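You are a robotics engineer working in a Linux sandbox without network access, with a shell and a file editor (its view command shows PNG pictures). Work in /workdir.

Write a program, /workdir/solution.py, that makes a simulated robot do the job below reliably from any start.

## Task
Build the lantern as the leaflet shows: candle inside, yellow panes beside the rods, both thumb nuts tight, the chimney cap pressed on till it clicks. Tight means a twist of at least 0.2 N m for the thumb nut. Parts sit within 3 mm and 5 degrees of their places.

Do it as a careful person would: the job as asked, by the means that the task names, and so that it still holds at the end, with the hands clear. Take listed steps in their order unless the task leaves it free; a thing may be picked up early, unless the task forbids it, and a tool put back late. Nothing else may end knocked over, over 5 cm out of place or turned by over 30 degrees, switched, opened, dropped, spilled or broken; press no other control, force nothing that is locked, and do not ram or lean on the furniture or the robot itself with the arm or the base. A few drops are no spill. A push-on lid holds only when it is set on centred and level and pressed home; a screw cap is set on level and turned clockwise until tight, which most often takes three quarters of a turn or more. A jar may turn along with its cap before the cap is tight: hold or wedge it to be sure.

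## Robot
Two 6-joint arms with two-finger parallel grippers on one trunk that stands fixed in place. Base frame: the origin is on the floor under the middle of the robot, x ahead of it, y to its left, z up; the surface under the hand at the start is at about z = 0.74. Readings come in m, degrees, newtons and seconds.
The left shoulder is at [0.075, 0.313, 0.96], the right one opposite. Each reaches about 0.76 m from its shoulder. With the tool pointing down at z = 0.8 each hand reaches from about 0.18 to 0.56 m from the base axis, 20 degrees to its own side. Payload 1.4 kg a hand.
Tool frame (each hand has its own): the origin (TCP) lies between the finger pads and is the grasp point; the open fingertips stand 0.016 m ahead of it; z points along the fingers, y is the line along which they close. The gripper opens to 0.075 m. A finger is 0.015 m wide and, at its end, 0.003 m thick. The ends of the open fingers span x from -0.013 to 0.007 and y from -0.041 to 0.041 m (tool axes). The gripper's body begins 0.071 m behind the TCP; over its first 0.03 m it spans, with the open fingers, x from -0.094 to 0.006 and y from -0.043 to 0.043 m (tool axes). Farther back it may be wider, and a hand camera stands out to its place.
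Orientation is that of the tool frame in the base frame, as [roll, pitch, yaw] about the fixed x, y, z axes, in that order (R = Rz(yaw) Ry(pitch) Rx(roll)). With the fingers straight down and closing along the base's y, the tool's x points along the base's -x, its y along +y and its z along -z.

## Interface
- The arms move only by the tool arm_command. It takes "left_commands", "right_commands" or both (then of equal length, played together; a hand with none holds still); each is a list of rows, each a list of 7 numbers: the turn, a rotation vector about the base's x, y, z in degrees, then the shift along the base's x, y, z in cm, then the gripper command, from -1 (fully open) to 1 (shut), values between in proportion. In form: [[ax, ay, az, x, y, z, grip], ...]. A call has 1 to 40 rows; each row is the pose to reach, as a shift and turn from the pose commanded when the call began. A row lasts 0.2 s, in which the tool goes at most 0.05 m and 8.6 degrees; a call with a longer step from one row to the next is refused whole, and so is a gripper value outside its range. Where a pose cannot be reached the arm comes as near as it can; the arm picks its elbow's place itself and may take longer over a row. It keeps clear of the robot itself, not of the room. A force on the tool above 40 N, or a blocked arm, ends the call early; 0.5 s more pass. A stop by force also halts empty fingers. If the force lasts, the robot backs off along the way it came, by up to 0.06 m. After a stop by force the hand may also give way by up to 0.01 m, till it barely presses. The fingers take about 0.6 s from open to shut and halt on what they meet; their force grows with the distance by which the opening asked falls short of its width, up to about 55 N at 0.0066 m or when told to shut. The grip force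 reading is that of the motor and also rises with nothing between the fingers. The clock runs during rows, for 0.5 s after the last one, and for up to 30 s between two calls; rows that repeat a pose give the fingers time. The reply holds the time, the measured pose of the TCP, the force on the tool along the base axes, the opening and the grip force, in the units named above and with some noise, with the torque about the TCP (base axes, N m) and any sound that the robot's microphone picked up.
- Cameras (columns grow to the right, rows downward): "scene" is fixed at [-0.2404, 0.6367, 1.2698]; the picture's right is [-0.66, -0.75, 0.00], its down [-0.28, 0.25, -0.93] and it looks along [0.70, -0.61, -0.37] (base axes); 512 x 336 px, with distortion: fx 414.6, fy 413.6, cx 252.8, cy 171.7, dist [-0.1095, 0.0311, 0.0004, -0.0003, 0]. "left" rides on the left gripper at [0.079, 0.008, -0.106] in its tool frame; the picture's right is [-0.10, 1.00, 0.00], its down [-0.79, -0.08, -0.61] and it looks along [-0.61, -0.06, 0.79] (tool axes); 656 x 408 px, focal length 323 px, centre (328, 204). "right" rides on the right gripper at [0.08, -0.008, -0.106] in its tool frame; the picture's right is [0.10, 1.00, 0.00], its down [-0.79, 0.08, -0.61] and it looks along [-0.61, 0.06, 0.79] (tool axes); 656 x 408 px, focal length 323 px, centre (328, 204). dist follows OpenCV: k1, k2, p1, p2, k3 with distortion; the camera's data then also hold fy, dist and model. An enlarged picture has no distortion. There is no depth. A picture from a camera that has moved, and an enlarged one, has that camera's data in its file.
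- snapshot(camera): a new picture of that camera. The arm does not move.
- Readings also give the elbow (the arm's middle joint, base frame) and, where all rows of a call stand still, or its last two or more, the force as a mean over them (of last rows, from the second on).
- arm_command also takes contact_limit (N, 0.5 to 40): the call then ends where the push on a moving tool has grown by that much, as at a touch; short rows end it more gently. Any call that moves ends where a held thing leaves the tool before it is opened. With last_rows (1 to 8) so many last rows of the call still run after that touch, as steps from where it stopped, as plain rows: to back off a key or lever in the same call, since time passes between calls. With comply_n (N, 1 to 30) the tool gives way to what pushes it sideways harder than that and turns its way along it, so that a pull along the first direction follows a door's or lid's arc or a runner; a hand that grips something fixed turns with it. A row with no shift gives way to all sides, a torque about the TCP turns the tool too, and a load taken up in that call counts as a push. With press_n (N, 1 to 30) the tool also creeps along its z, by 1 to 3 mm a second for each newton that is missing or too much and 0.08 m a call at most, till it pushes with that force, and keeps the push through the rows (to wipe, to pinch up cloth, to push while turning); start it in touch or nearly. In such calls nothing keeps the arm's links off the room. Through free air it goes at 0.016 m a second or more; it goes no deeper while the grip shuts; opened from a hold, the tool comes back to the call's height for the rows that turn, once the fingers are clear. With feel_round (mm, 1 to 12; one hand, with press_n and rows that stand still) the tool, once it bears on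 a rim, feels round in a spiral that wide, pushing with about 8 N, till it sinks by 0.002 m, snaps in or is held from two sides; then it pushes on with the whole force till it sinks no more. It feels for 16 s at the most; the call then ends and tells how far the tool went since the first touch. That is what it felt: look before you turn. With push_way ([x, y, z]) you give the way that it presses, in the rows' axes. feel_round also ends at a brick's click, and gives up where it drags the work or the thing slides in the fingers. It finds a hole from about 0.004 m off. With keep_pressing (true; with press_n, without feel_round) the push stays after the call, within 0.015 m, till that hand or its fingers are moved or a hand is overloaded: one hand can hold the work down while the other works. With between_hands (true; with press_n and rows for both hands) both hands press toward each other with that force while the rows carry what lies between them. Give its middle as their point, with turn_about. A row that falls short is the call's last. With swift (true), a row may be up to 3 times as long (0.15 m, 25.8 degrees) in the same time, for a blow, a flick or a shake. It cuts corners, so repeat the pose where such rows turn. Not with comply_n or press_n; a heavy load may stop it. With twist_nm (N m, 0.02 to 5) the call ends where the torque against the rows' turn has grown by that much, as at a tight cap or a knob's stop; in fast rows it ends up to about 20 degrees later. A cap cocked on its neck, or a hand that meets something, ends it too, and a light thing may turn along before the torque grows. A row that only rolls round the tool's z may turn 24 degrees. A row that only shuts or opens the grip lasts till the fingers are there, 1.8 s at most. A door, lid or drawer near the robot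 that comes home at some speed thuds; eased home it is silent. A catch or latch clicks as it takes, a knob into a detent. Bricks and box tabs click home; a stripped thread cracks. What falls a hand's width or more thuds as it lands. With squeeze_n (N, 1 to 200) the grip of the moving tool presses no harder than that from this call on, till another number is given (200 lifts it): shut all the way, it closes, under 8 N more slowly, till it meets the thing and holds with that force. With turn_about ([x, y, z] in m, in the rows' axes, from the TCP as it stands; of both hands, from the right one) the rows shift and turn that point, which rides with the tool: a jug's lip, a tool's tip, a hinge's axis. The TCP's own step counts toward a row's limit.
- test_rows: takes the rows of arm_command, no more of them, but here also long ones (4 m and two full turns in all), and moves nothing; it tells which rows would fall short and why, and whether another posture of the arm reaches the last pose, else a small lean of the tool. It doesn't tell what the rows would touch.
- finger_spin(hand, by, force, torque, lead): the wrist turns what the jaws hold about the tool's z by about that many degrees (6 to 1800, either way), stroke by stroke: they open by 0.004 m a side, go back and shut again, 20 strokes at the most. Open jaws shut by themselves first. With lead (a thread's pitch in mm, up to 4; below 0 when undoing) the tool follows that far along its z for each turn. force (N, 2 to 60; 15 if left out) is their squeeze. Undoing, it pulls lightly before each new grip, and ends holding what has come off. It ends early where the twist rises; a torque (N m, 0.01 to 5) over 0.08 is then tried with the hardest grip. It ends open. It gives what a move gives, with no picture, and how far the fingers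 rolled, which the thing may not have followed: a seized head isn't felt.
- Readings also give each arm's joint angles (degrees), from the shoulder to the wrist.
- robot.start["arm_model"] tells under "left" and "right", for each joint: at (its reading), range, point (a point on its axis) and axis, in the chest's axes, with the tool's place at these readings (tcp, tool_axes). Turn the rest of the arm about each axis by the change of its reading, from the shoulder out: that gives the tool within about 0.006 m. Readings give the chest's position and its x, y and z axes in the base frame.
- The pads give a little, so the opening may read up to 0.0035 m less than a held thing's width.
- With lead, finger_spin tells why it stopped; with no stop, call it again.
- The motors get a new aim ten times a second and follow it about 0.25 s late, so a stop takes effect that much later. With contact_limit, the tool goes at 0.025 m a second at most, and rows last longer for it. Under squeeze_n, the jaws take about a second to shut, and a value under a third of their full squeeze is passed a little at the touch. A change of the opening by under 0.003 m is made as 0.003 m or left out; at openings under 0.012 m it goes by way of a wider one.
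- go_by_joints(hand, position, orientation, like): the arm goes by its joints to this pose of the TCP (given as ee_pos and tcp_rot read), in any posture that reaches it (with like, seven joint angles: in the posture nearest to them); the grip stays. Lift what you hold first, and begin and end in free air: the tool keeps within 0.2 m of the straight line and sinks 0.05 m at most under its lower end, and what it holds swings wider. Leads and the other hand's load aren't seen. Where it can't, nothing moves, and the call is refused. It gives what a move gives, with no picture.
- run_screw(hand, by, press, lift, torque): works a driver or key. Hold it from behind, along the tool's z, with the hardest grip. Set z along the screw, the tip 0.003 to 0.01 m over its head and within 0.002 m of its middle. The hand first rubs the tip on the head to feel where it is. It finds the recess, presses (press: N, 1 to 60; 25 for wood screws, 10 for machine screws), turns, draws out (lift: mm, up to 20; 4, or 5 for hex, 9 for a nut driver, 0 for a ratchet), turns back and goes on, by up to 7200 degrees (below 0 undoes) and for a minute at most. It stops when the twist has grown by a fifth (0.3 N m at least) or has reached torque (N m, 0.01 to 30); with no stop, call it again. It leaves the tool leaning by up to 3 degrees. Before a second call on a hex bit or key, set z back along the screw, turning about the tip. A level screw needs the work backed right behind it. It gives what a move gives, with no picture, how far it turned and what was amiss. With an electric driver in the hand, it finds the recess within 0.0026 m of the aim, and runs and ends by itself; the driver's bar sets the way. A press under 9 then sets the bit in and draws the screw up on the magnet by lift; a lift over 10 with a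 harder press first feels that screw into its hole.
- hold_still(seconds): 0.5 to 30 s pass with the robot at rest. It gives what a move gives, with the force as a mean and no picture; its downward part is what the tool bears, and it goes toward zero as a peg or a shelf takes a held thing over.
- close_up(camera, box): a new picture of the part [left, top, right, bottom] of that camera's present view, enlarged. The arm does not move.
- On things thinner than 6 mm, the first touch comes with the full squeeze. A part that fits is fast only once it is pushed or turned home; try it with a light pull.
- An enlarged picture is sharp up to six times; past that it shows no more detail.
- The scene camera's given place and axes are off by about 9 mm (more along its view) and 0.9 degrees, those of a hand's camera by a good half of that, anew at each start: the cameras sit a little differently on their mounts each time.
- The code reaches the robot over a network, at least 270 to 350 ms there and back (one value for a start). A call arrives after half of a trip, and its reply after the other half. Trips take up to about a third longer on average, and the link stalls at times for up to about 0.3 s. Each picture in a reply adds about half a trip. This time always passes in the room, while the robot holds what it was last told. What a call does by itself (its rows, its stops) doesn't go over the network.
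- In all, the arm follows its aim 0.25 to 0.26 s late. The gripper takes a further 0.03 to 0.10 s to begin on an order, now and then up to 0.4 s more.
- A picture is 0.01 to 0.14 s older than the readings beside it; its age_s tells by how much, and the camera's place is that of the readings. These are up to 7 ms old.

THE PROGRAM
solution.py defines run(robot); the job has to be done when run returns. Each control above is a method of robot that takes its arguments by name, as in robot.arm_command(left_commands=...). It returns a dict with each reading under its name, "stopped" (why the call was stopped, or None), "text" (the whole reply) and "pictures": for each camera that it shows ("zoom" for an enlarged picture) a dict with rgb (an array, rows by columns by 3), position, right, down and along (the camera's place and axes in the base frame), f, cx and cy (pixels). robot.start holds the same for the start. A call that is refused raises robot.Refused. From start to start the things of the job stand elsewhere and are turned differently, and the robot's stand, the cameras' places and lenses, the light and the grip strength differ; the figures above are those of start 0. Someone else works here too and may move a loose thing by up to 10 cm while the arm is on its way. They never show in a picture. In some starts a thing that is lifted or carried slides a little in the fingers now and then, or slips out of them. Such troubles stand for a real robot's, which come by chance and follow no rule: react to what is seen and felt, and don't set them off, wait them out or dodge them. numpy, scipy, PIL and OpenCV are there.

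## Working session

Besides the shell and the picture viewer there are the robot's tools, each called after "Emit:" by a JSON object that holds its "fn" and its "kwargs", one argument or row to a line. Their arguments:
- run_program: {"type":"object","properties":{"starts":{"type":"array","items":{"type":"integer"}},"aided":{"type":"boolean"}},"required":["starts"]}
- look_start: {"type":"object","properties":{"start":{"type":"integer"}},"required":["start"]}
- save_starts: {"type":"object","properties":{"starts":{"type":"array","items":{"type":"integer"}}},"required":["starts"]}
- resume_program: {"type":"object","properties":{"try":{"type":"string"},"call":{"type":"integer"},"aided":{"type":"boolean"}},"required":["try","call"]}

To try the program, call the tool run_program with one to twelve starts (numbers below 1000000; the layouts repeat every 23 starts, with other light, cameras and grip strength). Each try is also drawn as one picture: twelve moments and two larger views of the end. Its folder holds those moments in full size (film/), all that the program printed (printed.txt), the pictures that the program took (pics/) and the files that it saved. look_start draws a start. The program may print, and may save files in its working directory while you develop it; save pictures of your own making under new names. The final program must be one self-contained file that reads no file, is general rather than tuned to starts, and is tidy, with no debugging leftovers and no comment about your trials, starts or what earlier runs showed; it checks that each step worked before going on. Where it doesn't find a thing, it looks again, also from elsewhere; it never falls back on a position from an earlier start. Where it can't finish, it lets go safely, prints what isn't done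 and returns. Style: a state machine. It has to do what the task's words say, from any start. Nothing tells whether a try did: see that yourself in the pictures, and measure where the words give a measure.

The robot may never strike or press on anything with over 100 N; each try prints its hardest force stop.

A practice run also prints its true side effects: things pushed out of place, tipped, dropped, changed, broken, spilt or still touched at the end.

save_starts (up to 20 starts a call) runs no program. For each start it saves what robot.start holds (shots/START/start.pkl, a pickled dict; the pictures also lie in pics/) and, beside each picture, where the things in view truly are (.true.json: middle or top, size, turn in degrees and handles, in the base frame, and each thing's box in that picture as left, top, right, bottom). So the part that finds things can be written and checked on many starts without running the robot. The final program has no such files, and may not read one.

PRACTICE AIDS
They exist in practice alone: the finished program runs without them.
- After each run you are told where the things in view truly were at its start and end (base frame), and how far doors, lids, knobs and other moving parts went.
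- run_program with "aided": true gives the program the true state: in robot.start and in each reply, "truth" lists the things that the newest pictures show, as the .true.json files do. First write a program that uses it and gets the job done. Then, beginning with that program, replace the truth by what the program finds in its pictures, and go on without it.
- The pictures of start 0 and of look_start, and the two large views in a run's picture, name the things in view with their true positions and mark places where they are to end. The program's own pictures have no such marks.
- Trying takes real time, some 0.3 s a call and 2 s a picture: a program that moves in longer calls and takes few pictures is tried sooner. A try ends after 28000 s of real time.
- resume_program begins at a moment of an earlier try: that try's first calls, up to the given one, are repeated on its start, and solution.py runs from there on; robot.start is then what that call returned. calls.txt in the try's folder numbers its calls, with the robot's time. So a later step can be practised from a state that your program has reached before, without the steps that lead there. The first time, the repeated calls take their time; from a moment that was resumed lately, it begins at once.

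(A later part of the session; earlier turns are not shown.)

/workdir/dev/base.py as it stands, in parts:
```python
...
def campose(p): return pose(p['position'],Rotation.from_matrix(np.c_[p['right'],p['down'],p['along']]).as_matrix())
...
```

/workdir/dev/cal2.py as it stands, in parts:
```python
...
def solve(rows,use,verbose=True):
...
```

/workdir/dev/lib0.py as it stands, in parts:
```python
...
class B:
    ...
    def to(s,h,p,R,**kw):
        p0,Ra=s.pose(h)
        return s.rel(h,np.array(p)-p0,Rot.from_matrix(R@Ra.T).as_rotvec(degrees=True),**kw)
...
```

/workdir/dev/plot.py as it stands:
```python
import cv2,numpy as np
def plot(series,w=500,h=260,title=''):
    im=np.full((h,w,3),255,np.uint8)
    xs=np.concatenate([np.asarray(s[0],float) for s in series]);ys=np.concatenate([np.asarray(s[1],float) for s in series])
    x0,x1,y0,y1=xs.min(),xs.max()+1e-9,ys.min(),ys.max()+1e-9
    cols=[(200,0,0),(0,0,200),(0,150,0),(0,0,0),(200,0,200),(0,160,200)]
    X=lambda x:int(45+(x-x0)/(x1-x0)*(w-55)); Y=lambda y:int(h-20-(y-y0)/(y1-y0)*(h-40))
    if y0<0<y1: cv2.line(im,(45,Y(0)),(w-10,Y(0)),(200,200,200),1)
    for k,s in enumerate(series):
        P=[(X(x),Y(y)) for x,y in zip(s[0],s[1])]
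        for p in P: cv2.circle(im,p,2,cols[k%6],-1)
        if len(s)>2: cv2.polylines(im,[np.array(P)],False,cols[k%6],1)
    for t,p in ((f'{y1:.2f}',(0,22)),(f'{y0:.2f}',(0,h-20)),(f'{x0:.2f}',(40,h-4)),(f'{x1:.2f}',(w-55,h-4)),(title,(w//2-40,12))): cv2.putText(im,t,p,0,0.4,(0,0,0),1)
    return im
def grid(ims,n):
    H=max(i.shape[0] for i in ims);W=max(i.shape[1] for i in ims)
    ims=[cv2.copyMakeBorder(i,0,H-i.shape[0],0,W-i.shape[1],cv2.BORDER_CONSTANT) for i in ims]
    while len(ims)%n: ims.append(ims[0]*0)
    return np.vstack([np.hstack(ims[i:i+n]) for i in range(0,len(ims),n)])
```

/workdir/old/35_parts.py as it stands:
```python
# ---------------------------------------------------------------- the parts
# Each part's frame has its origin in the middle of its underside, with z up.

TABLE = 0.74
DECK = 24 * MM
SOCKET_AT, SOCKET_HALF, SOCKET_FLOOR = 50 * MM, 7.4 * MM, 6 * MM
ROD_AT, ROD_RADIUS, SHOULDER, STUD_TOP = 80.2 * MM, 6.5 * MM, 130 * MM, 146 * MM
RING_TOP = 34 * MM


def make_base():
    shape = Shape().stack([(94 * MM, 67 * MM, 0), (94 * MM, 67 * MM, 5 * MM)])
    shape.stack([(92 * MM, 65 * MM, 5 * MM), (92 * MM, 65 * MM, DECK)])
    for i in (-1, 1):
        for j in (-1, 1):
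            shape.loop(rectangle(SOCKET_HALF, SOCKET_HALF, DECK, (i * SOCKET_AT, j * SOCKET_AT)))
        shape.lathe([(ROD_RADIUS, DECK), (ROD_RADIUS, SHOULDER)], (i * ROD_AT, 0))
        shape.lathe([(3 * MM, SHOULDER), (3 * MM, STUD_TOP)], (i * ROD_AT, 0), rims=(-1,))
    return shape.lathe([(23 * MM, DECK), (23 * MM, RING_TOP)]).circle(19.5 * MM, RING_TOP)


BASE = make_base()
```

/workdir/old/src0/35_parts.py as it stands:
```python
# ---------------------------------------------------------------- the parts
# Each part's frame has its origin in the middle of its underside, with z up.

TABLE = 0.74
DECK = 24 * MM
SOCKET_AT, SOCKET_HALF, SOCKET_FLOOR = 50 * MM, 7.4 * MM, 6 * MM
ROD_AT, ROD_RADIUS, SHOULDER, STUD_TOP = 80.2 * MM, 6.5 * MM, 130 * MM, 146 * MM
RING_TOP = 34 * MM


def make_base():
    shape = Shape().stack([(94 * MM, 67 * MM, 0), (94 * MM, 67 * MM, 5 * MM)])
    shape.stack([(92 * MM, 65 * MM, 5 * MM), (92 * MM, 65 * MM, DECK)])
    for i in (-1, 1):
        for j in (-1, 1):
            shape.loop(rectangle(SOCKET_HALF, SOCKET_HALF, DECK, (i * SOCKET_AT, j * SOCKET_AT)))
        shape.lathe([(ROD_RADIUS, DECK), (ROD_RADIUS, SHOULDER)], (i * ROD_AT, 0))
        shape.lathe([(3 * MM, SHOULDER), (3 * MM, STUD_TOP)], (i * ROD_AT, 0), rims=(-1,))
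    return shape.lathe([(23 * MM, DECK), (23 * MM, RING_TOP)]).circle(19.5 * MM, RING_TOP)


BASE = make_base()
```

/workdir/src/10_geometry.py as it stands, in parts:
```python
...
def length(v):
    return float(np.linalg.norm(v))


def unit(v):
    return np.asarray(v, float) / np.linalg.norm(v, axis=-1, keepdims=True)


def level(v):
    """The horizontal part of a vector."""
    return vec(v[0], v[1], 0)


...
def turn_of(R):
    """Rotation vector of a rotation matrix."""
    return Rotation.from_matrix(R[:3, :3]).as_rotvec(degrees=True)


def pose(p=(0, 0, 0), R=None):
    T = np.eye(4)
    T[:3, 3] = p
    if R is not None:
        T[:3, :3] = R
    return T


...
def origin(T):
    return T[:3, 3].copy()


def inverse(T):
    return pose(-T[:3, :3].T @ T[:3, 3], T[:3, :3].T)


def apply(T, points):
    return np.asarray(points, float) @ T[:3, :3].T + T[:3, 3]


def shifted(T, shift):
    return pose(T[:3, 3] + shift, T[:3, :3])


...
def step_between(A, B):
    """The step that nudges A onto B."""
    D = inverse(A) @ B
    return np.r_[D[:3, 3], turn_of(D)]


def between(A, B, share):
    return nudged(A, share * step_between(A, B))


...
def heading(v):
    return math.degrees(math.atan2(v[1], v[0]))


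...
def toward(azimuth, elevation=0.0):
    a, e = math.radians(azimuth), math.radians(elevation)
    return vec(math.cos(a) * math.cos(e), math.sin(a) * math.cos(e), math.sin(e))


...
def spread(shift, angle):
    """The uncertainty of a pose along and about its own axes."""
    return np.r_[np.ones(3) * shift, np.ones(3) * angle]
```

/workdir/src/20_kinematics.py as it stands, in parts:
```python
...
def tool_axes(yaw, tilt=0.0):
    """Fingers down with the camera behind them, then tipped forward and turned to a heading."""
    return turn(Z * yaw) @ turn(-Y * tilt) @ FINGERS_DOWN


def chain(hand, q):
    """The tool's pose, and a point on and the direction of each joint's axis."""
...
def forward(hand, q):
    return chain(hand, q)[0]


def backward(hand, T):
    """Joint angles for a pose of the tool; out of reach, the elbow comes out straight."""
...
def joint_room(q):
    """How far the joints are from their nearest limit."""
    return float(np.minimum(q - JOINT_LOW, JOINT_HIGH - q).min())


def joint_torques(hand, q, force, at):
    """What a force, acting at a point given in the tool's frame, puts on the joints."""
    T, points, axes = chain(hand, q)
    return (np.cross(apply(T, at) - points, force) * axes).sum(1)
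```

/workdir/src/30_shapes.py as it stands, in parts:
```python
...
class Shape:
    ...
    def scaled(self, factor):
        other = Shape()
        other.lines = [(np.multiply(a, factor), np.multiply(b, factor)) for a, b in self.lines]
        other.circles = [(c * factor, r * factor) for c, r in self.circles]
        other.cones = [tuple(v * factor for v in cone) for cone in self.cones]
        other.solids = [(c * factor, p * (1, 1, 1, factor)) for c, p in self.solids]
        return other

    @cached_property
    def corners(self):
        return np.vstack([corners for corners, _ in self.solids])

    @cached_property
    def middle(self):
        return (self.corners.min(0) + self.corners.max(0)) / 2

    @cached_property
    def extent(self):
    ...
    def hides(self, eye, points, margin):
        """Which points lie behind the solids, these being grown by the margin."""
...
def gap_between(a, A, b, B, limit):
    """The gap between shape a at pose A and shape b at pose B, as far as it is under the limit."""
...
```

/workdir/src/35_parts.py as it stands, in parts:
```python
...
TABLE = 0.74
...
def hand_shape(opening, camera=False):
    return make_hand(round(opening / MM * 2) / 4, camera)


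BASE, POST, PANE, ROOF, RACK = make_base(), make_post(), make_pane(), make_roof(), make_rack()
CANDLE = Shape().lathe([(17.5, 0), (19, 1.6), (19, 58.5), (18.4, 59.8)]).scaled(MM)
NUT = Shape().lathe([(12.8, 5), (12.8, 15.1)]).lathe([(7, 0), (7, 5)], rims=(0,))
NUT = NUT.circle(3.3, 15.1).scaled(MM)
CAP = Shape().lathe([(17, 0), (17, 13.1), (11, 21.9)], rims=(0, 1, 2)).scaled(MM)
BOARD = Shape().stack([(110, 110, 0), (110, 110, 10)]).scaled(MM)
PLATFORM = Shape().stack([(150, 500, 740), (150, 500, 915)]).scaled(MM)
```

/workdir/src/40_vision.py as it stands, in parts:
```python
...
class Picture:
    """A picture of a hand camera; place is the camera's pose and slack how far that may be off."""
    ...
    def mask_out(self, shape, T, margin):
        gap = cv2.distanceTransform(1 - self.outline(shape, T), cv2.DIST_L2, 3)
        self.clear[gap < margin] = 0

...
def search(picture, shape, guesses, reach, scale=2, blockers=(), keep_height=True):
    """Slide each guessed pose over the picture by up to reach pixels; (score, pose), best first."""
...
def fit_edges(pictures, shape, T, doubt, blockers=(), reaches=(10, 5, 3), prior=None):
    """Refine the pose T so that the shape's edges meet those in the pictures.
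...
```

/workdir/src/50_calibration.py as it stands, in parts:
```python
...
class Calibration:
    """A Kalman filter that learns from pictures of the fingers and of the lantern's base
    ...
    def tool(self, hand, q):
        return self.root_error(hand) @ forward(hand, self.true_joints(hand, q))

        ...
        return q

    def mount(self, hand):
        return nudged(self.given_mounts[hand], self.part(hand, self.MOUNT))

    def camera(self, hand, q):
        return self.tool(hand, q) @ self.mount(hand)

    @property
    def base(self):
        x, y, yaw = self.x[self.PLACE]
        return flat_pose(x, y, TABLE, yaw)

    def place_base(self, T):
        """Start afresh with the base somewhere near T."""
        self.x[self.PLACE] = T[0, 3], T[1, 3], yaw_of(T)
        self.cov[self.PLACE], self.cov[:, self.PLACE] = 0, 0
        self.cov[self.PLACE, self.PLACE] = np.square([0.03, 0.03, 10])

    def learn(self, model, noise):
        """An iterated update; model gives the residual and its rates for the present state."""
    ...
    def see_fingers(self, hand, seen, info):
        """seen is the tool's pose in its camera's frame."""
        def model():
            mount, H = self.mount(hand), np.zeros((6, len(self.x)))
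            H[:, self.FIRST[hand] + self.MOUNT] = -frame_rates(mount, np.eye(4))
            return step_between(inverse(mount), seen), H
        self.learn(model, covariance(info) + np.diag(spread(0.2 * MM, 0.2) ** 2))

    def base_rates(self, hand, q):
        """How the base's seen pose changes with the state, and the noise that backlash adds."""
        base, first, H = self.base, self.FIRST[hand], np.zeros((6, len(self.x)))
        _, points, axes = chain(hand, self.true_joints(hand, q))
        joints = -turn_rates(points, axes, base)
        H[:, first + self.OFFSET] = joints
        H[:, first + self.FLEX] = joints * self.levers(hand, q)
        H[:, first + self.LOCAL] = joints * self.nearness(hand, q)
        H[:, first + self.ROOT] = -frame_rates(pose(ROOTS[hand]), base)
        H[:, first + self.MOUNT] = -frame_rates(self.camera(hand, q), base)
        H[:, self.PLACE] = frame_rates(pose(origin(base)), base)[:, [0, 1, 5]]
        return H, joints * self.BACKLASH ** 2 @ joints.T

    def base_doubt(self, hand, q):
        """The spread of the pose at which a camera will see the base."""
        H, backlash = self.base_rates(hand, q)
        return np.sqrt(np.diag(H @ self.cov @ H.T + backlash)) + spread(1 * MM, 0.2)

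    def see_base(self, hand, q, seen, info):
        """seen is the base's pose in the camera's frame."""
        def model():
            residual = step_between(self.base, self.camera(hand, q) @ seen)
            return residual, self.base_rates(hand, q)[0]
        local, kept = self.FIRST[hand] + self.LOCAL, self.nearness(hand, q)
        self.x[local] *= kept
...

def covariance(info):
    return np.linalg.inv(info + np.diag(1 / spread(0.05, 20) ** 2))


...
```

View /workdir/tmp/a.png

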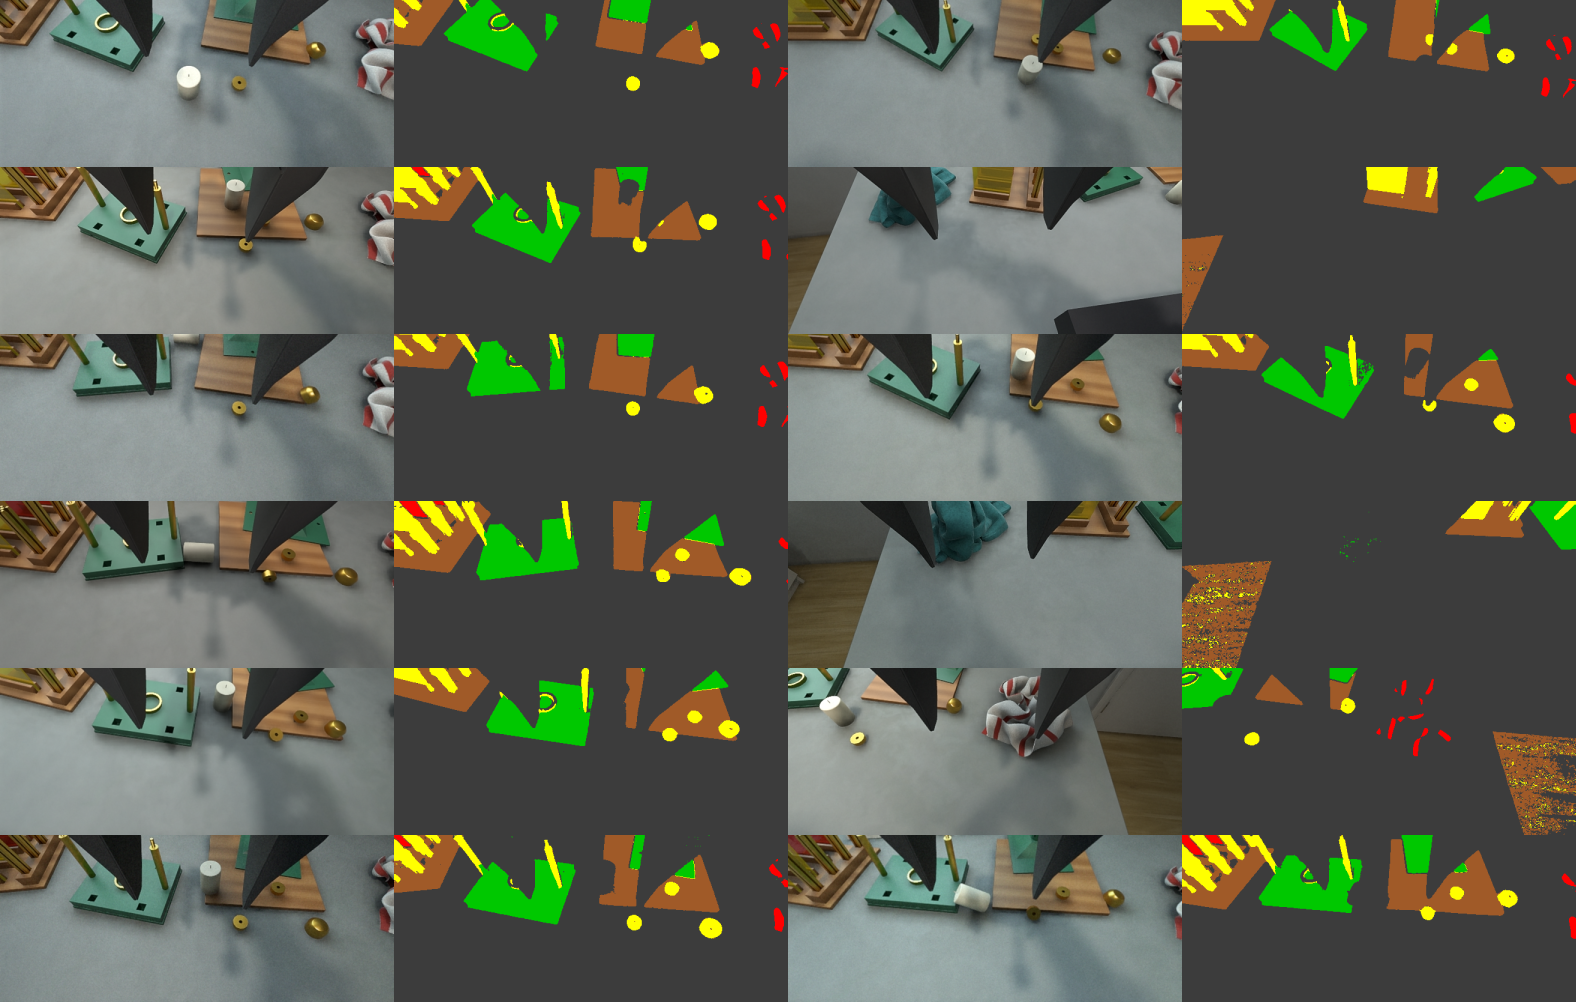

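```bash
cd /workdir/dev; cat > t2.py <<'E'
from base import *
for run in ('011_start3','011_start7'):
    L=pickle.load(open(f'../runs/{run}/log.pkl','rb'))
    for n,r in L[-28:]:
        if n!='path': continue
        h=r['hand']; T=pose(r[h+'_ee_pos'],Rotation.from_euler('xyz',r[h+'_tcp_rot'],degrees=True).as_matrix())
        q=backward(h,T); tau=(r['qc'][-1]-q)*JOINT_SPRING
        _,P,A=chain(h,q); J=np.hstack([np.cross(A,origin(T)-P),A])
        print(h,origin(T),'W',np.linalg.solve(J,tau).round(1),'F',r[h+'_force'],r[h+'_opening'],r['stopped'])
    print()
E
python3 t2.py
cat > t3.py <<'E'
from base import *
for run in ('009_start1','009_start2','009_start12'):
    R=pickle.load(open(f'../tmp/cal_{run}.pkl','rb')); L=pickle.load(open(f'../runs/{run}/log.pkl','rb'))
    c=Calibration({h:[r for r in R if r['h']==h][0]['M'] for h in ROOTS})
    c.place_base(R[0]['Tb'])
    for h in ROOTS:
        M=c.given_mounts[h]
        i=[i for i,(n,r) in enumerate(L[:-8]) if n=='snap' and h in r['pictures']][-1]
        p=Picture(L[i][1]['pictures'][h],M,5e-5); sh=hand_shape(L[i-1][1][h+'_opening'])
        T=search(p,sh,[pose((0,0,z)) for z in (-.008,0,.008)],36,4,keep_height=False)[0][1]
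        f=fit_edges([p],sh,T,spread(.004,.35),reaches=(20,12,6,3),prior=np.eye(4))
        c.see_fingers(h,inverse(M)@f.pose,f.info)
    E=[]
    for r in R:
        if r['share']<.69: continue
        h=r['h']; seen=r['T']
        e=step_between(c.base,c.camera(h,r['q'])@seen); d=c.base_doubt(h,r['q'])
        E.append(e*[1e3,1e3,1e3,1,1,1])
        if run=='009_start1': print(h,E[-1].round(2),(d*[1e3,1e3,1e3,1,1,1]).round(1))
        c.see_base(h,r['q'],seen,np.diag(1/spread(.0004,.1)**2))
    print(run,np.sqrt(np.mean(np.square(E[len(E)//2+4:]),0)).round(2),origin(c.base),origin(R[0]['Tb']))
E
python3 t3.py | cut -c1-130
```

```text
right [ 0.2528 -0.3503  0.9995] W [-0.9  1.7  0.9 -0.3  0.  -0.1] F [3.7, -2.4, 3.4] 0.0749 None
left [0.429  0.3038 1.0062] W [ 6.  -0.5  3.5  0.1  1.5  0.1] F [-8.1, 0.2, -4.7] 0.0749 None
left [0.4537 0.3708 1.0079] W [ 0.6  0.9 -0.  -0.2  0.1 -0.1] F [-6.5, -3.1, -4.6] 0.0749 None
left [0.4541 0.2359 1.0058] W [ 1.3 -1.1  1.6  0.2  0.5  0.2] F [-0.9, 0.9, -0.1] 0.0749 None
left [0.254  0.4009 1.0009] W [-3.3  1.7 -0.8 -0.3 -0.5 -0.1] F [-0.4, -3.6, -1.6] 0.0749 None
right [ 0.3481 -0.0114  0.9501] W [ 2.6  4.6  1.4 -0.9  0.7 -0.5] F [-1.3, -2.1, -0.8] 0.0749 None
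right [0.4637 0.0397 0.8504] W [ 5.7  5.5  0.8 -1.1  1.4 -0.5] F [-9.9, -8.9, 0.0] 0.0749 None
right [0.4665 0.0422 0.7918] W [ 1.7  0.9 -1.  -0.2  0.3 -0. ] F [4.7, 7.4, 0.0] 0.0749 None
right [0.4662 0.0422 0.7914] W [ 1.4  0.3 -1.  -0.   0.2  0.1] F [-2.8, -3.3, -0.1] 0.0 None
right [0.4662 0.0422 0.7912] W [ 0.2 -0.9 -1.1  0.3 -0.1  0.2] F [-1.4, -2.2, 0.6] 0.0 None
right [0.3205 0.0416 0.786 ] W [-11.2 -10.9   2.4   2.4  -2.2   0.9] F [2.6, 3.0, -0.9] 0.0 None
right [0.3173 0.0003 0.7859] W [-12.1  -7.    3.4   1.6  -2.4  -0.6] F [1.6, 4.1, -1.6] 0.0 None
right [0.3178 0.0005 0.7864] W [-12.9  -6.9   3.1   1.6  -2.5  -0.7] F [-0.5, 1.3, -0.7] 0.0749 None
right [ 0.2889 -0.0309  0.9048] W [-15.7  -4.3   0.3   1.2  -3.   -1.1] F [-0.6, -0.3, -5.5] 0.0749 None
right [ 0.2088 -0.1691  0.9696] W [-19.7   4.3  -3.5  -0.3  -3.9  -0.7] F [-0.1, 3.2, -0.1] 0.0749 None
left [0.1998 0.1703 0.9708] W [-1.4  0.5 -2.2 -0.3 -0.5  0.1] F [2.5, 1.1, 2.9] 0.0749 None

left [0.4469 0.3629 1.0085] W [ 4.   1.7  2.3 -0.3  1.1 -0.2] F [-8.6, -3.4, -4.2] 0.0749 None
left [0.4469 0.2283 1.0076] W [-2.6 -0.1 -2.2  0.  -0.8 -0.1] F [7.1, -0.9, 3.2] 0.0749 None
left [0.4705 0.4236 0.9778] W [ 4.8  2.9  2.7 -0.7  1.3 -0.3] F [3.3, 0.9, 1.1] 0.0749 None
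left [0.2506 0.3988 1.0003] W [-2.8  1.3 -1.8 -0.1 -0.7 -0. ] F [-2.2, -2.7, -3.2] 0.0749 None
right [0.3496 0.0014 0.9501] W [ 0.4  0.8  0.  -0.2  0.1 -0. ] F [2.1, -0.2, 2.6] 0.0749 None
right [0.4844 0.0514 0.8515] W [ 0.6  0.3 -0.8  0.  -0.   0. ] F [-7.1, -6.8, 0.1] 0.0749 None
right [0.486  0.0531 0.7919] W [-1.3 -1.5 -1.4  0.5 -0.5  0.1] F [-8.0, -5.3, 1.0] 0.0749 None
right [0.4821 0.0592 0.7909] W [-1.3 -3.3 -0.8  0.6 -0.6  0.2] F [-2.5, 0.2, 0.1] 0.0456 None
right [0.4821 0.0592 0.7909] W [-1.3 -3.3 -0.8  0.6 -0.6  0.2] F [-3.6, -0.6, 0.1] 0.0456 None
right [0.3168 0.0548 0.7886] W [-3.5 -4.   2.9  0.5 -0.1  0.1] F [0.1, 2.2, -1.1] 0.0 stopped in row 18 (right hand): the held thing left the tool; the commanded pose is now the measured one
right [0.3156 0.0037 0.7871] W [ 0.8 -0.9  1.8 -0.1  0.3  0.1] F [0.9, 3.7, 0.9] 0.0 None
right [0.2985 0.0098 0.7882] W [ 4.2 -1.8 -3.3  0.6 -0.2  0.1] F [-4.8, 2.2, 3.7] 0.0745 None
right [ 0.2859 -0.0284  0.9059] W [-0.8  0.6  1.4 -0.3 -0.1 -0.1] F [-1.5, -2.4, -2.6] 0.0749 None
right [ 0.2008 -0.1683  0.9712] W [-1.6 -2.  -2.1  0.5 -0.5 -0.1] F [-0.7, 2.2, -1.2] 0.0749 None
left [0.2013 0.1689 0.9714] W [-6.8  3.  -5.6 -1.1 -1.8  0.2] F [4.2, -1.7, 1.3] 0.0749 None

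left [ 2.75 -4.25 -2.79 -1.54 -0.47 -1.04] [37.  36.9 12.   2.5  2.9 10.4]
left [-4.24  4.14  2.04  0.03  0.62  0.04] [4.6 4.4 3.7 0.7 0.9 0.6]
left [ 2.37  1.54  1.39  0.86 -0.57  0.03] [4.3 3.3 3.3 0.7 0.5 0.4]
left [-1.22  2.16  1.47  0.24  0.3   0.31] [2.8 2.4 2.  0.4 0.4 0.4]
left [ 0.22 -0.87  1.03 -0.05 -0.59 -0.22] [2.4 2.4 1.9 0.4 0.4 0.4]
left [-0.52 -0.05 -0.39 -0.02  0.01  0.11] [2.3 2.1 1.7 0.3 0.3 0.4]
left [ 0.39 -0.57 -0.92 -0.02  0.08  0.03] [2.2 2.  1.7 0.3 0.3 0.4]
left [ 1.85  3.39 -0.53  0.07 -0.01 -0.02] [2.4 2.1 2.5 0.3 0.4 0.4]
left [-1.66 -1.31 -0.97 -0.37  0.09  0.12] [2.1 2.1 1.8 0.3 0.3 0.4]
left [ 0.15  0.45 -0.1   0.03 -0.13 -0.11] [2.2 2.1 1.7 0.4 0.4 0.4]
left [ 2.29  3.34 -0.61  0.67 -0.6   0.27] [2.1 2.1 1.9 0.3 0.3 0.4]
left [ 1.43  0.18  2.16 -0.24  0.21 -0.02] [2.2 2.5 2.3 0.4 0.3 0.4]
left [-0.75 -0.2   0.24  0.51  0.18 -0.04] [2.1 2.  1.6 0.3 0.3 0.4]
left [0.18 0.92 1.09 0.08 0.2  0.12] [2.1 2.2 1.7 0.3 0.3 0.4]
left [ 0.29 -0.8   0.02  0.03 -0.22 -0.33] [2.  2.  1.6 0.3 0.3 0.4]
left [ 1.15  0.4   0.46  0.16  0.09 -0.02] [2.1 2.  1.8 0.3 0.3 0.4]
left [ 2.33  2.14  0.85  0.08 -0.36 -0.07] [2.1 2.1 1.8 0.3 0.3 0.4]
left [-1.71  0.83  0.39 -0.24 -0.18 -0.27] [2.1 2.  1.7 0.3 0.3 0.4]
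left [-1.47  0.15 -0.54  0.07  0.17  0.28] [2.  1.9 1.5 0.3 0.3 0.4]
left [-0.14  1.12  2.49 -0.29  0.34  0.2 ] [2.1 2.2 1.9 0.3 0.3 0.4]
left [ 0.28 -1.    0.68 -0.1  -0.19 -0.17] [2.  2.  1.6 0.3 0.3 0.4]
left [ 0.58  2.68  0.35 -0.06  0.06  0.25] [2.  2.1 1.7 0.3 0.3 0.4]
left [-1.37 -1.03  0.02 -0.44  0.15  0.13] [2.2 2.  1.6 0.3 0.3 0.4]
left [-0.01 -0.38  1.16 -0.07  0.41  0.12] [2.1 1.9 1.6 0.3 0.3 0.4]
left [-0.99 -0.07 -1.85  0.    0.25  0.21] [2.1 2.  1.6 0.3 0.3 0.4]
left [ 0.82 -0.15  0.23 -0.14  0.15 -0.11] [2.  2.1 1.7 0.3 0.3 0.4]
right [-11.95  -0.89  13.51   1.42   1.65  -0.88] [20.9 27.2 18.2  2.9  2.5  2.3]
right [ -1.59  20.59 -27.44  -2.04   0.03  -0.22] [3.7 3.2 2.9 0.6 0.6 0.5]
right [  7.03 -24.99  15.     1.88  -0.34   0.36] [3.1 3.1 2.6 0.4 0.4 0.4]
right [-6.16  8.94 13.88  1.38 -0.2  -0.29] [3.  3.1 2.8 0.4 0.4 0.5]
right [ 3.87  3.02  1.3   0.23 -0.42 -0.33] [2.9 2.5 2.6 0.4 0.4 0.4]
right [-0.25  0.98  1.98  0.12 -0.11  0.26] [2.7 2.2 2.1 0.3 0.3 0.4]
right [ 1.89 -2.95  0.5   0.1   0.05  0.4 ] [2.6 2.8 2.2 0.4 0.3 0.4]
right [ 0.91 -0.59  1.85  0.13 -0.22 -0.05] [2.7 2.3 2.1 0.4 0.4 0.4]
right [-2.39  2.69  4.39 -0.16  0.39  0.18] [2.8 2.3 2.1 0.4 0.4 0.4]
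right [ 1.96  1.97  1.92  0.14 -0.29 -0.24] [2.4 2.2 1.9 0.4 0.3 0.4]
right [ 0.89  1.98 -0.4   0.18 -0.07 -0.1 ] [2.3 2.  1.9 0.3 0.3 0.4]
right [ 1.45 -0.98  1.14 -0.22 -0.16 -0.05] [2.4 2.  1.8 0.3 0.3 0.4]
right [ 1.09  3.56  1.27  0.44 -0.01 -0.05] [2.4 2.1 2.1 0.3 0.3 0.4]
right [ 0.7  -0.47  0.73  0.2  -0.2  -0.04] [2.4 2.1 1.8 0.4 0.3 0.4]
right [ 0.2   2.01  2.24  0.37 -0.11 -0.12] [2.4 2.1 2.  0.3 0.3 0.4]
right [-2.99  0.71  4.6  -0.19  0.27  0.07] [2.6 2.  2.1 0.3 0.4 0.4]
right [ 0.63 -0.42 -0.31  0.12  0.01  0.1 ] [2.3 2.4 1.9 0.4 0.3 0.4]
right [-1.08  0.53 -0.16  0.1   0.03  0.14] [2.2 2.  1.7 0.3 0.3 0.4]
right [-1.47  0.81  1.31  0.33 -0.03  0.01] [2.2 2.  1.7 0.3 0.3 0.4]
right [ 3.29  6.2  -5.38  1.18 -0.34 -0.25] [2.4 1.9 1.8 0.3 0.3 0.4]
right [-1.77 -4.33  2.55 -0.11  0.46  0.26] [2.7 2.1 1.7 0.3 0.3 0.4]
right [-0.99 -1.19  1.07 -0.01  0.03  0.04] [2.6 2.2 1.7 0.3 0.3 0.4]
right [-0.16 -1.27 -1.2  -0.19 -0.19 -0.01] [2.4 2.  1.8 0.3 0.3 0.4]
right [-0.87  0.14  3.53 -0.34 -0.12 -0.22] [2.4 2.  1.7 0.3 0.3 0.4]
right [-0.6  -1.51 -0.47 -0.09  0.09  0.12] [2.4 2.1 1.7 0.3 0.3 0.4]
right [-0.4   2.39  2.58  0.13 -0.14 -0.02] [2.4 2.1 2.  0.3 0.3 0.4]
009_start1 [1.69 2.35 2.35 0.33 0.22 0.18] [0.4794 0.0775 0.74  ] [0.475 0.079 0.74 ]
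009_start2 [ 6.48 12.77  9.83  1.03  1.08  0.81] [0.4835 0.0179 0.74  ] [0.494 0.018 0.74 ]
009_start12 [1.48 1.24 1.09 0.19 0.19 0.38] [0.4937 0.0264 0.74  ] [0.491 0.025 0.74 ]
```

```bash
cd /workdir/dev; cat > t4.py <<'E'
from base import *
ims=[]
for k in range(23):
    s=pickle.load(open(f'../shots/{k}/start.pkl','rb'))
    out=''
    for h in ROOTS:
        Tt=pose(s[h+'_ee_pos'],Rotation.from_euler('xyz',s[h+'_tcp_rot'],degrees=True).as_matrix())
        M=inverse(Tt)@campose(s['pictures'][h]); t=time.time()
        p=Picture(s['pictures'][h],M,5e-5); sh=hand_shape(s[h+'_opening'])
        T=search(p,sh,[pose((0,0,z)) for z in (-.008,0,.008)],36,4,keep_height=False)[0][1]
        f=fit_edges([p],sh,T,spread(.004,.35),reaches=(20,12,6,3),prior=np.eye(4))
        out+=f' | {f.share:.2f} {f.count} {(origin(f.pose)*1e3).round(1)} {turn_of(f.pose).round(1)}'
    print(k,out,round(time.time()-t,2))
E
python3 t4.py; python3 - <<'E'
import pickle,numpy as np
for run in ('009_start1','009_start2'):
    R=pickle.load(open(f'/workdir/tmp/cal_{run}.pkl','rb'))
    print([(r['h'][0],round(r['share'],2)) for r in R])
E
```

```text
0  | 0.93 156 [ 4.6  2.2 -6. ] [ 0.1  0.4 -0.2] | 0.97 144 [-2.9 -1.2 -0.6] [-0.3 -0.2  0.2] 0.06
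1  | 0.95 144 [-5.2 -0.3 -1.4] [ 0.  -0.3  0. ] | 0.93 144 [-3.5  6.2 -9.9] [ 0.2  0.1 -0.2] 0.05
2  | 0.97 150 [ 0.1 -1.2 -5.4] [ 0.  -0.1 -0.1] | 0.92 144 [-4.7 -1.3 -5. ] [-0.  -0.3  0. ] 0.05
3  | 0.97 142 [-4.6  3.2  5.3] [ 0.1  0.  -0.1] | 0.97 142 [-3.1 -0.4 10.5] [ 0.2  0.2 -0.2] 0.05
4  | 0.94 154 [ 1.7 -0.5 -9.9] [-0.4 -0.1  0.3] | 0.93 148 [ 0.6 -4.8  5.4] [-0.2  0.1  0.2] 0.05
5  | 0.92 156 [ 6.6 -5.1 -9.5] [-0.1  0.4 -0. ] | 0.92 156 [ 3.9 -2.6 -5.7] [ 0.1 -0.   0. ] 0.05
6  | 0.94 148 [-1.1  2.1 -2. ] [-0.3 -0.1  0.1] | 0.96 142 [-5.3 -1.2  5.5] [ 0.1 -0.1 -0.1] 0.05
7  | 0.96 142 [-5.3  0.7  1.2] [-0.1  0.3  0. ] | 0.96 144 [-3.6 -5.1  2.5] [ 0.1 -0.2  0. ] 0.05
8  | 0.94 144 [-3.4  1.9  0.3] [0.1 0.1 0. ] | 0.92 156 [ 3.7  3.2 -6.3] [-0.2 -0.2  0.1] 0.05
9  | 0.91 152 [ 2.1  1.9 -4.6] [-0.2  0.5  0. ] | 0.93 154 [ 2.5  2.7 -0.8] [ 0.4 -0.1 -0.3] 0.05
10  | 0.95 156 [ 4.6  5.1 -1.7] [-0.  -0.2 -0.1] | 0.94 150 [0.7 0.8 3. ] [-0.4  0.1  0.3] 0.05
11  | 0.93 142 [-4.2 -1.1  7. ] [-0.1 -0.2  0.2] | 0.96 144 [-3.5 -2.6 -0.6] [-0.1  0.1  0.1] 0.06
12  | 0.94 148 [ 0.2 -5.   1.8] [ 0.3 -0.  -0.1] | 0.96 156 [ 3.5 -0.8 -3.9] [ 0.1 -0.1  0. ] 0.05
13  | 0.93 140 [-7.8  1.3  5.2] [-0.   0.1 -0.1] | 0.95 146 [0.1 3.1 0. ] [-0.3 -0.1  0.2] 0.05
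14  | 0.92 142 [-6.4 -4.7  1.1] [-0.5 -0.1  0.3] | 0.95 144 [-4.  -1.7 -2.8] [ 0.2 -0.1 -0. ] 0.05
15  | 0.92 148 [1.5 0.4 9. ] [-0.2  0.2  0.1] | 0.95 154 [ 1.2 -0.7 -2.8] [ 0.2 -0.1 -0. ] 0.05
16  | 0.97 142 [-3.9  2.3  7.1] [-0.1  0.1 -0. ] | 0.94 148 [-0.8  1.5  0.1] [ 0.5 -0.1 -0.3] 0.05
17  | 0.93 148 [-0.1  1.4  0.4] [ 0.2  0.1 -0.1] | 0.90 144 [-1.3  0.8  2.9] [-0.   0.1  0. ] 0.05
18  | 0.90 158 [  6.5   3.  -10.3] [-0.2 -0.1 -0. ] | 0.93 156 [ 4.1  4.7 -2.8] [ 0.2  0.  -0.1] 0.06
19  | 0.92 144 [-3.2  1.4  4. ] [-0.2 -0.1  0. ] | 0.96 156 [ 6.   2.3 -7.4] [-0.1  0.1  0.2] 0.05
20  | 0.94 156 [ 4.2  6.4 -3.4] [ 0.4 -0.2 -0.3] | 0.93 152 [ 0.4  4.  -7.5] [-0.1 -0.2  0.1] 0.06
21  | 0.93 152 [  1.7  -1.8 -11.5] [-0.   0.1 -0.1] | 0.92 142 [-4.3  1.9 -1.2] [ 0.3  0.  -0.2] 0.05
22  | 0.96 148 [-0.4  2.6  2.8] [0.1 0.  0. ] | 0.89 154 [ 2.1  0.3 -8.6] [-0.1 -0.1  0.1] 0.05
[('l', 0.82), ('l', 0.74), ('l', 0.78), ('l', 0.72), ('l', 0.82), ('l', 0.86), ('l', 0.78), ('l', 0.73), ('l', 0.81), ('l', 0.81), ('l', 0.72), ('l', 0.78), ('l', 0.84), ('l', 0.75), ('l', 0.86), ('l', 0.74), ('l', 0.73), ('l', 0.78), ('l', 0.77), ('l', 0.73), ('l', 0.92), ('l', 0.71), ('l', 0.77), ('l', 0.75), ('l', 0.73), ('l', 0.71), ('r', 0.98), ('r', 0.7), ('r', 0.94), ('r', 0.95), ('r', 0.97), ('r', 0.97), ('r', 0.87), ('r', 0.94), ('r', 0.96), ('r', 0.94), ('r', 0.94), ('r', 0.98), ('r', 0.98), ('r', 0.98), ('r', 0.89), ('r', 0.98), ('r', 0.92), ('r', 0.95), ('r', 0.92), ('r', 0.74), ('r', 0.99), ('r', 0.95), ('r', 0.96), ('r', 0.93), ('r', 0.94), ('r', 0.95)]
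[('l', 0.98), ('l', 1.0), ('l', 0.97), ('l', 0.95), ('l', 0.98), ('l', 0.98), ('l', 0.99), ('l', 0.91), ('l', 0.94), ('l', 0.81), ('l', 0.99), ('l', 0.97), ('l', 0.94), ('l', 0.96), ('l', 0.98), ('l', 0.99), ('l', 0.98), ('l', 0.98), ('l', 0.89), ('l', 0.88), ('l', 0.97), ('l', 0.98), ('l', 0.98), ('l', 0.95), ('l', 0.86), ('l', 0.93), ('r', 0.98), ('r', 0.49), ('r', 0.96), ('r', 0.95), ('r', 0.76), ('r', 0.97), ('r', 0.61), ('r', 0.93), ('r', 0.57), ('r', 0.95), ('r', 0.54), ('r', 0.51), ('r', 0.66), ('r', 0.45), ('r', 0.92), ('r', 0.94), ('r', 0.94), ('r', 0.9), ('r', 0.67), ('r', 0.59), ('r', 0.75), ('r', 0.97), ('r', 0.52), ('r', 0.48), ('r', 0.92), ('r', 0.97)]
```

```bash
cd /workdir; python3 - <<'E'
import re
s=open('src/50_calibration.py').read()
s=s.replace('''    @property
    def base(self):
        x, y, yaw''','''    @property
    def pose(self):
        """Where the base stands."""
        x, y, yaw''')
s=s.replace('base, first, H = self.base, self.FIRST','base, first, H = self.pose, self.FIRST').replace('step_between(self.base,','step_between(self.pose,')
old=s[s.index('        H, backlash = self.base_rates(hand, q)\n        noise'):s.index('def covariance')]
new='''        H, backlash = self.base_rates(hand, q)
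        noise = covariance(info) + backlash + np.diag(spread(0.25 * MM, 0.06) ** 2)
        residual = model()[0]
        surprise = residual @ np.linalg.solve(H @ self.cov @ H.T + noise, residual)
        self.learn(model, noise * max(1, surprise / 12) ** 2)
        return surprise  #DBG


'''
s=s.replace(old,new)
open('src/50_calibration.py','w').write(s)
s=open('src/30_shapes.py').read()
s=s.replace('''    @cached_property
    def corners(self):''','''    def add(self, other, T):
        """Take in another shape, which stands upright at the pose T."""
        self.lines += list(apply(T, np.reshape(other.lines, (-1, 2, 3))))
        self.circles += [(apply(T, c), r) for c, r in other.circles]
        self.cones += [(apply(T, a), r0, apply(T, b), r1) for a, r0, b, r1 in other.cones]
        self.solids += [(apply(T, c), p @ inverse(T)) for c, p in other.solids]
        return self

    @cached_property
    def corners(self):''')
open('src/30_shapes.py','w').write(s)
s=open('src/35_parts.py').read()
s+='''
# How a part looks and how it is held (millimetres). spin: the turn that leaves it unchanged, 0 if
# it is round; hold: how high it is gripped; pad: the spot of the fingers that goes there; width:
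# its thickness there; opening: how wide the fingers come; tilts: how far the tool may be tipped.
Kind = namedtuple("Kind", "name shape colours spin weight hold pad width opening tilts",
                  defaults=(None,) * 6)
KINDS = {kind.name: kind for kind in (
    Kind("base", BASE, ("green",), 180, 0, 29, (-1, 0, 11), 46, 66, (0, 40)),
    Kind("rack", RACK, ("wood", "brass", "red"), 360),
    Kind("board", BOARD, ("wood",), 90),
    Kind("candle", CANDLE, ("white",), 0, 0.6, 43, (-3, 0, 5), 38, 60, (-50, 55)),
    Kind("post", POST, ("brass",), 90, 1.4, 111, (-3, 0, 5), 14, 36, (-50, 55)),
    Kind("red pane", PANE, ("red",), 180, 0.7, 93, (-3, 0, 5), 3, 28, (-25, 35)),
    Kind("yellow pane", PANE, ("brass",), 180, 0.7, 93, (-3, 0, 5), 3, 28, (-25, 35)),
    Kind("roof", ROOF, ("green",), 180, 1.7, 40, (-2, 0, 7), 30, 54, (0, 45)),
    Kind("nut", NUT, ("brass",), 0, 0.4, 10, (-0.8, 0, 10), 25, 44, (-50, 50)),
    Kind("cap", CAP, ("brass",), 0, 0.5, 7.5, (-0.8, 0, 11), 34, 54, (-50, 50)))}
'''
open('src/35_parts.py','w').write(s)
E
cat > src/55_arm.py <<'E'
# ---------------------------------------------------------------- the arms


class Trouble(Exception):
    """A step went wrong in a way that another attempt may put right."""


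def read_tool(reply, hand):
    R = Rotation.from_euler("xyz", reply[f"{hand}_tcp_rot"], degrees=True).as_matrix()
    return pose(reply[f"{hand}_ee_pos"], R)


def read_camera(data):
    axes = np.column_stack([data["right"], data["down"], data["along"]])
    return pose(data["position"], Rotation.from_matrix(axes).as_matrix())


class Arm:
    """One arm. Its joints are springs with friction: forces are made by aiming past the wanted
    angles, and a fading shake frees the joints where the tool has to stand exactly."""

    SHAKE = vec(1, 1, -1, 1, 1, 1)
    FADE = (1, -0.85, 0.7, -0.6, 0.5, -0.4, 0.3, -0.2, 0.1, 0)
    OPEN = 75 * MM

    def __init__(self, robot, hand, calibration):
        self.robot, self.hand, self.calibration = robot, hand, calibration
        self.held, self.grip = None, -1.0
        self.read(robot.start)
        self.take_stock()

    def read(self, reply):
        self.q = backward(self.hand, read_tool(reply, self.hand))
        self.opening = reply[f"{self.hand}_opening"]

    def take_stock(self):
        """Go on from the measured pose."""
        self.goal, self.commanded = self.q, forward(self.hand, self.q)

    @property
    def pose(self):
        return self.calibration.tool(self.hand, self.q)

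    @property
    def aimed(self):
        """The pose that the tool was last sent to."""
        return self.calibration.tool(self.hand, self.goal)

    @property
    def camera(self):
        return self.calibration.camera(self.hand, self.q)

    @property
    def shape(self):
        return hand_shape(self.opening, True)

    def joints(self, T):
        return self.calibration.joints(self.hand, T)

    def room(self, T):
        return joint_room(self.joints(T))

    def aim(self, q, push=(0, 0, 0), at=(0, 0, 0)):
        """The pose to command so that at the angles q the tool bears its load and pushes."""
        torques = joint_torques(self.hand, q, push, at)
        if self.held:
            centre = apply(self.held.local, self.held.shape.middle)
            torques += joint_torques(self.hand, q, Z * self.held.kind.weight, centre)
        return forward(self.hand, np.clip(q + torques / JOINT_SPRING, JOINT_LOW, JOINT_HIGH))

    def send(self, aims, **options):
        """Command these poses, one or more rows for each."""
        poses = [self.commanded]
        for aim in aims:
            last, step = poses[-1], step_between(poses[-1], aim)
            count = int(max(length(step[:3]) / 0.045, length(step[3:]) / 7.5)) + 1
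            poses += [between(last, aim, (k + 1) / count) for k in range(count)]
        poses.pop(0)
        while poses:
            rows, start = [], self.commanded
            while poses and len(rows) < 40 and not (rows and length(rows[-1][:3]) > 90):
                self.commanded = poses.pop(0)
                rotation = turn_of(self.commanded[:3, :3] @ start[:3, :3].T)
                shift = 100 * (origin(self.commanded) - origin(start))
                rows.append([*map(float, rotation), *map(float, shift), float(self.grip)])
            reply = self.robot.arm_command(**{f"{self.hand}_commands": rows}, **options)
            self.read(reply)
            if reply["stopped"] or any("out of reach" in key for key in reply):
                self.take_stock()
                raise Trouble(f"the {self.hand} arm stopped: {reply['stopped'] or 'out of reach'}")

    def play(self, joints, push=(0, 0, 0), at=(0, 0, 0), **options):
        self.goal = joints[-1]
        self.send([self.aim(q, push, at) for q in joints], **options)

    def line(self, T, stride, start=None):
        """Joint angles along a straight line, a stride apart."""
        start = self.aimed if start is None else start
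        step = step_between(start, T)
        count = int(max(length(step[:3]), length(step[3:]) * 4 * MM) / stride) + 1
        return [self.joints(between(start, T, (k + 1) / count)) for k in range(count)]

    def move(self, T, stride=15 * MM, **options):
        self.play(self.line(T, stride), **options)

    def settle(self, lead_in, size=1.0):
        """Go along the joint angles and come to rest exactly on the last; for free air only."""
        q = lead_in[-1]
        self.play([*lead_in, *(q + size * f * self.SHAKE for f in self.FADE)])
        miss = self.q - q
        trust = np.clip(np.abs(miss).max() / 0.3 - 0.3, 0.2, 1)
        self.commanded = forward(self.hand, backward(self.hand, self.commanded) + trust * miss)
        return length(origin(self.pose) - origin(self.aimed))

    def set_fingers(self, opening, **options):
        self.grip = float(np.clip(1 - 2 * opening / self.OPEN, -1, 1))
        self.play([self.goal], **options)
E
cat > src/60_workplace.py <<'E'
# ---------------------------------------------------------------- the workplace


class Thing:
    """A part or a fixture; it rides on its parent, which may be another thing or an arm."""

    def __init__(self, kind, T, parent=None):
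        self.kind, self.shape = kind, kind.shape
        self.parent, self.local, self.fitted = parent, T, False

    @property
    def pose(self):
        return self.local if self.parent is None else self.parent.pose @ self.local

    @property
    def centre(self):
        return apply(self.pose, self.shape.middle)

    def put(self, T, parent=None):
        self.local, self.parent = T if parent is None else inverse(parent.pose) @ T, parent


class Workplace:
    """The two arms and the things that are known to be around them; plans moves between them."""

    MARGIN = 22 * MM

    def __init__(self, robot):
        self.robot = robot
        self.calibration = Calibration({
            hand: inverse(read_tool(robot.start, hand)) @ read_camera(robot.start["pictures"][hand])
            for hand in ROOTS})
        self.left, self.right = self.arms = [Arm(robot, hand, self.calibration) for hand in ROOTS]
        self.things = []

    def other(self, arm):
        return self.right if arm is self.left else self.left

    def named(self, name):
        return [thing for thing in self.things if thing.kind.name == name]

    @property
    def base(self):
        return self.named("base")[0]

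    def obstacles(self, arm, ignore=(), alone=False):
        """What an arm has to keep clear of; alone, it counts on the other making way."""
        other = self.other(arm)
        found = [Blocker(PLATFORM, np.eye(4), 0)]
        found += [Blocker(thing.shape, thing.pose, 0) for thing in self.things
                  if thing not in ignore and thing is not arm.held]
        return found if alone else [*found, Blocker(other.shape, other.pose, 30 * MM)]

    def gap(self, bodies, T, obstacles, limit=MARGIN):
        """How far bodies (shape and pose on the tool) stay from everything, the tool being at T."""
        gap = limit
        for shape, local in bodies:
            place = T @ local
            gap = min(gap, apply(place, shape.corners)[:, 2].min() - TABLE)
            for other in obstacles:
                reach = max(gap, 1 * MM) + other.margin
                gap = min(gap, gap_between(shape, place, other.shape, other.pose, reach) - other.margin)
        return gap

    @staticmethod
    def bodies(arm):
        return [(arm.shape, np.eye(4))] + ([(arm.held.shape, arm.held.local)] if arm.held else [])

    def route(self, arm, goal):
        """Joint angles that take the arm to the goal, going as high over things as is needed."""
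        bodies, obstacles = self.bodies(arm), self.obstacles(arm)
        ends = [arm.aimed, self.calibration.tool(arm.hand, goal)]
        end_gaps = [self.gap(bodies, T, obstacles) - 3 * MM for T in ends]

        def free(q):
            T = self.calibration.tool(arm.hand, q)
            needed = min(self.MARGIN, *(gap + 0.15 * length(origin(T) - origin(end))
                                        for gap, end in zip(end_gaps, ends)))
            return joint_room(q) > 0 and self.gap(bodies, T, obstacles) >= needed

        low = min(T[2, 3] for T in ends)
        for height, inward in [(0, 0), *itertools.product(np.arange(low + 0.03, 1.13, 0.03), (0, 0.07))]:
            up, down = (self.raised(arm, T, height, inward) for T in ends)
            first, last = arm.joints(up), arm.joints(down)
            count = int(np.abs((last - first) / (4, 4, 4, 5, 6, 7)).max()) + 1
            path = [*arm.line(up, 22 * MM), *np.linspace(first, last, count + 1)[1:],
                    *arm.line(ends[1], 22 * MM, down)]
            path = path if height else path[1:-1]
            if all(free(q) for q in path[::2]) and all(free(q) for q in path[1::2]):
                return path
        raise Trouble(f"no free way for the {arm.hand} arm")

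    @staticmethod
    def raised(arm, T, height, inward):
        """The pose T lifted to a height and drawn toward the shoulder, as far as reach demands."""
        T = shifted(T, Z * max(0, height - T[2, 3]))
        back = unit(level(ROOTS[arm.hand] - origin(T)))
        if arm.room(shifted(T, back * inward)) > 2:
            T = shifted(T, back * inward)
        for _ in range(12):
            if not height or arm.joints(T)[2] > JOINT_LOW[2] + 2:
                break
            T = shifted(T, back * 10 * MM)
        return T

    def travel(self, arm, T, exact=False):
        path = self.route(arm, arm.joints(T))
        if exact:
            arm.settle(path)
        else:
            arm.play(path)

    def park(self, arm):
        side = np.sign(ROOTS[arm.hand][1])
        self.travel(arm, pose((0.29, 0.3 * side, 1.03), tool_axes(0, 20)))

    def vantage(self, arm, subject, points, distance, elevation, azimuth=None, tried=(), others=()):
        """A pose of the tool from which its camera shows the points, unlike the views tried."""
        target, mount = points.mean(0), self.calibration.mount(arm.hand)
        if azimuth is None:
            azimuth = heading(target - ROOTS[arm.hand])
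        options = []
        for turned_by, steep, stretch in itertools.product(
                range(-120, 121, 15), range(24, 90, 8), (0.8, 1, 1.2, 1.45, 1.75)):
            sight = toward(azimuth + turned_by, -steep)
            cost = (turned_by / 35) ** 2 + ((steep - elevation) / 16) ** 2 + (math.log(stretch) / 0.3) ** 2
            cost += sum(8 * math.exp((sight @ old - 1) / 0.06) for old in tried)
            options.append((cost, azimuth + turned_by, steep, target - sight * distance * stretch))
        bodies, obstacles = self.bodies(arm), [*self.obstacles(arm), *others]
        blockers = [*self.blockers(arm, subject), *others]
        best, least = None, math.inf
        for cost, yaw, steep, eye in sorted(options, key=lambda option: option[0]):
            if cost >= least:
                break
            R = tool_axes(yaw, 90 - steep - CLEAR_SIGHT)
            T = pose(eye - R @ origin(mount), R)
            if arm.room(T) > 5 and self.gap(bodies, T, obstacles, 0.03) >= 0.03:
                cost += 12 * hidden(eye, points, blockers).mean()
                if cost < least:
                    best, least = T, cost
        if best is None:
            raise Trouble(f"no place for the {arm.hand} arm to look from")
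        return best

    def blockers(self, arm, subject):
        """What may hide the subject's things from an arm's camera."""
        other = self.other(arm)
        return [Blocker(other.shape, other.pose, 6 * MM),
                *(Blocker(thing.shape, thing.pose, 1 * MM) for thing in self.things
                  if thing not in subject and thing.shape is not BOARD)]

    def look(self, arm, points=None, most=4.0):
        """A picture from the arm's camera, enlarged as far as the points stay in it."""
        if points is None:
            data = self.robot.snapshot(camera=arm.hand)["pictures"][arm.hand]
        else:
            box = zoom_box(self.robot.start["pictures"][arm.hand], arm.camera, points, most)
            data = self.robot.close_up(camera=arm.hand, box=box)["pictures"]["zoom"]
        given = self.calibration.given_mounts[arm.hand]
        arm.q = backward(arm.hand, read_camera(data) @ inverse(given))
        picture = Picture(data, arm.camera)
        picture.mask_out(hand_shape(arm.opening), arm.pose, picture.f / 60)
        picture.tag = (arm.hand, self.robot.calls, arm.q)  #DBG
        return picture


CLEAR_SIGHT = 20.0


def hidden(eye, points, blockers):
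    """Which of the points something hides."""
    covered = np.zeros(len(points), bool)
    for other in blockers:
        back = inverse(other.pose)
        covered |= other.shape.hides(apply(back, eye), apply(back, points), other.margin)
    return covered


def zoom_box(lens, place, points, most):
    size = vec(*np.shape(lens["rgb"])[1::-1])
    seen = apply(inverse(place), points)
    pixels = seen[:, :2] / np.maximum(seen[:, 2:], 0.02) * lens["f"] + (lens["cx"], lens["cy"])
    low, high = np.clip(pixels.min(0) - 14, 0, size), np.clip(pixels.max(0) + 14, 0, size)
    half = size / 2 * np.clip(((high - low) / size).max(), 1 / most, 0.98)
    middle = np.clip((low + high) / 2, half, size - half)
    return [float(v) for v in (*(middle - half), *(middle + half))]
E
```

```text
(no output)
```

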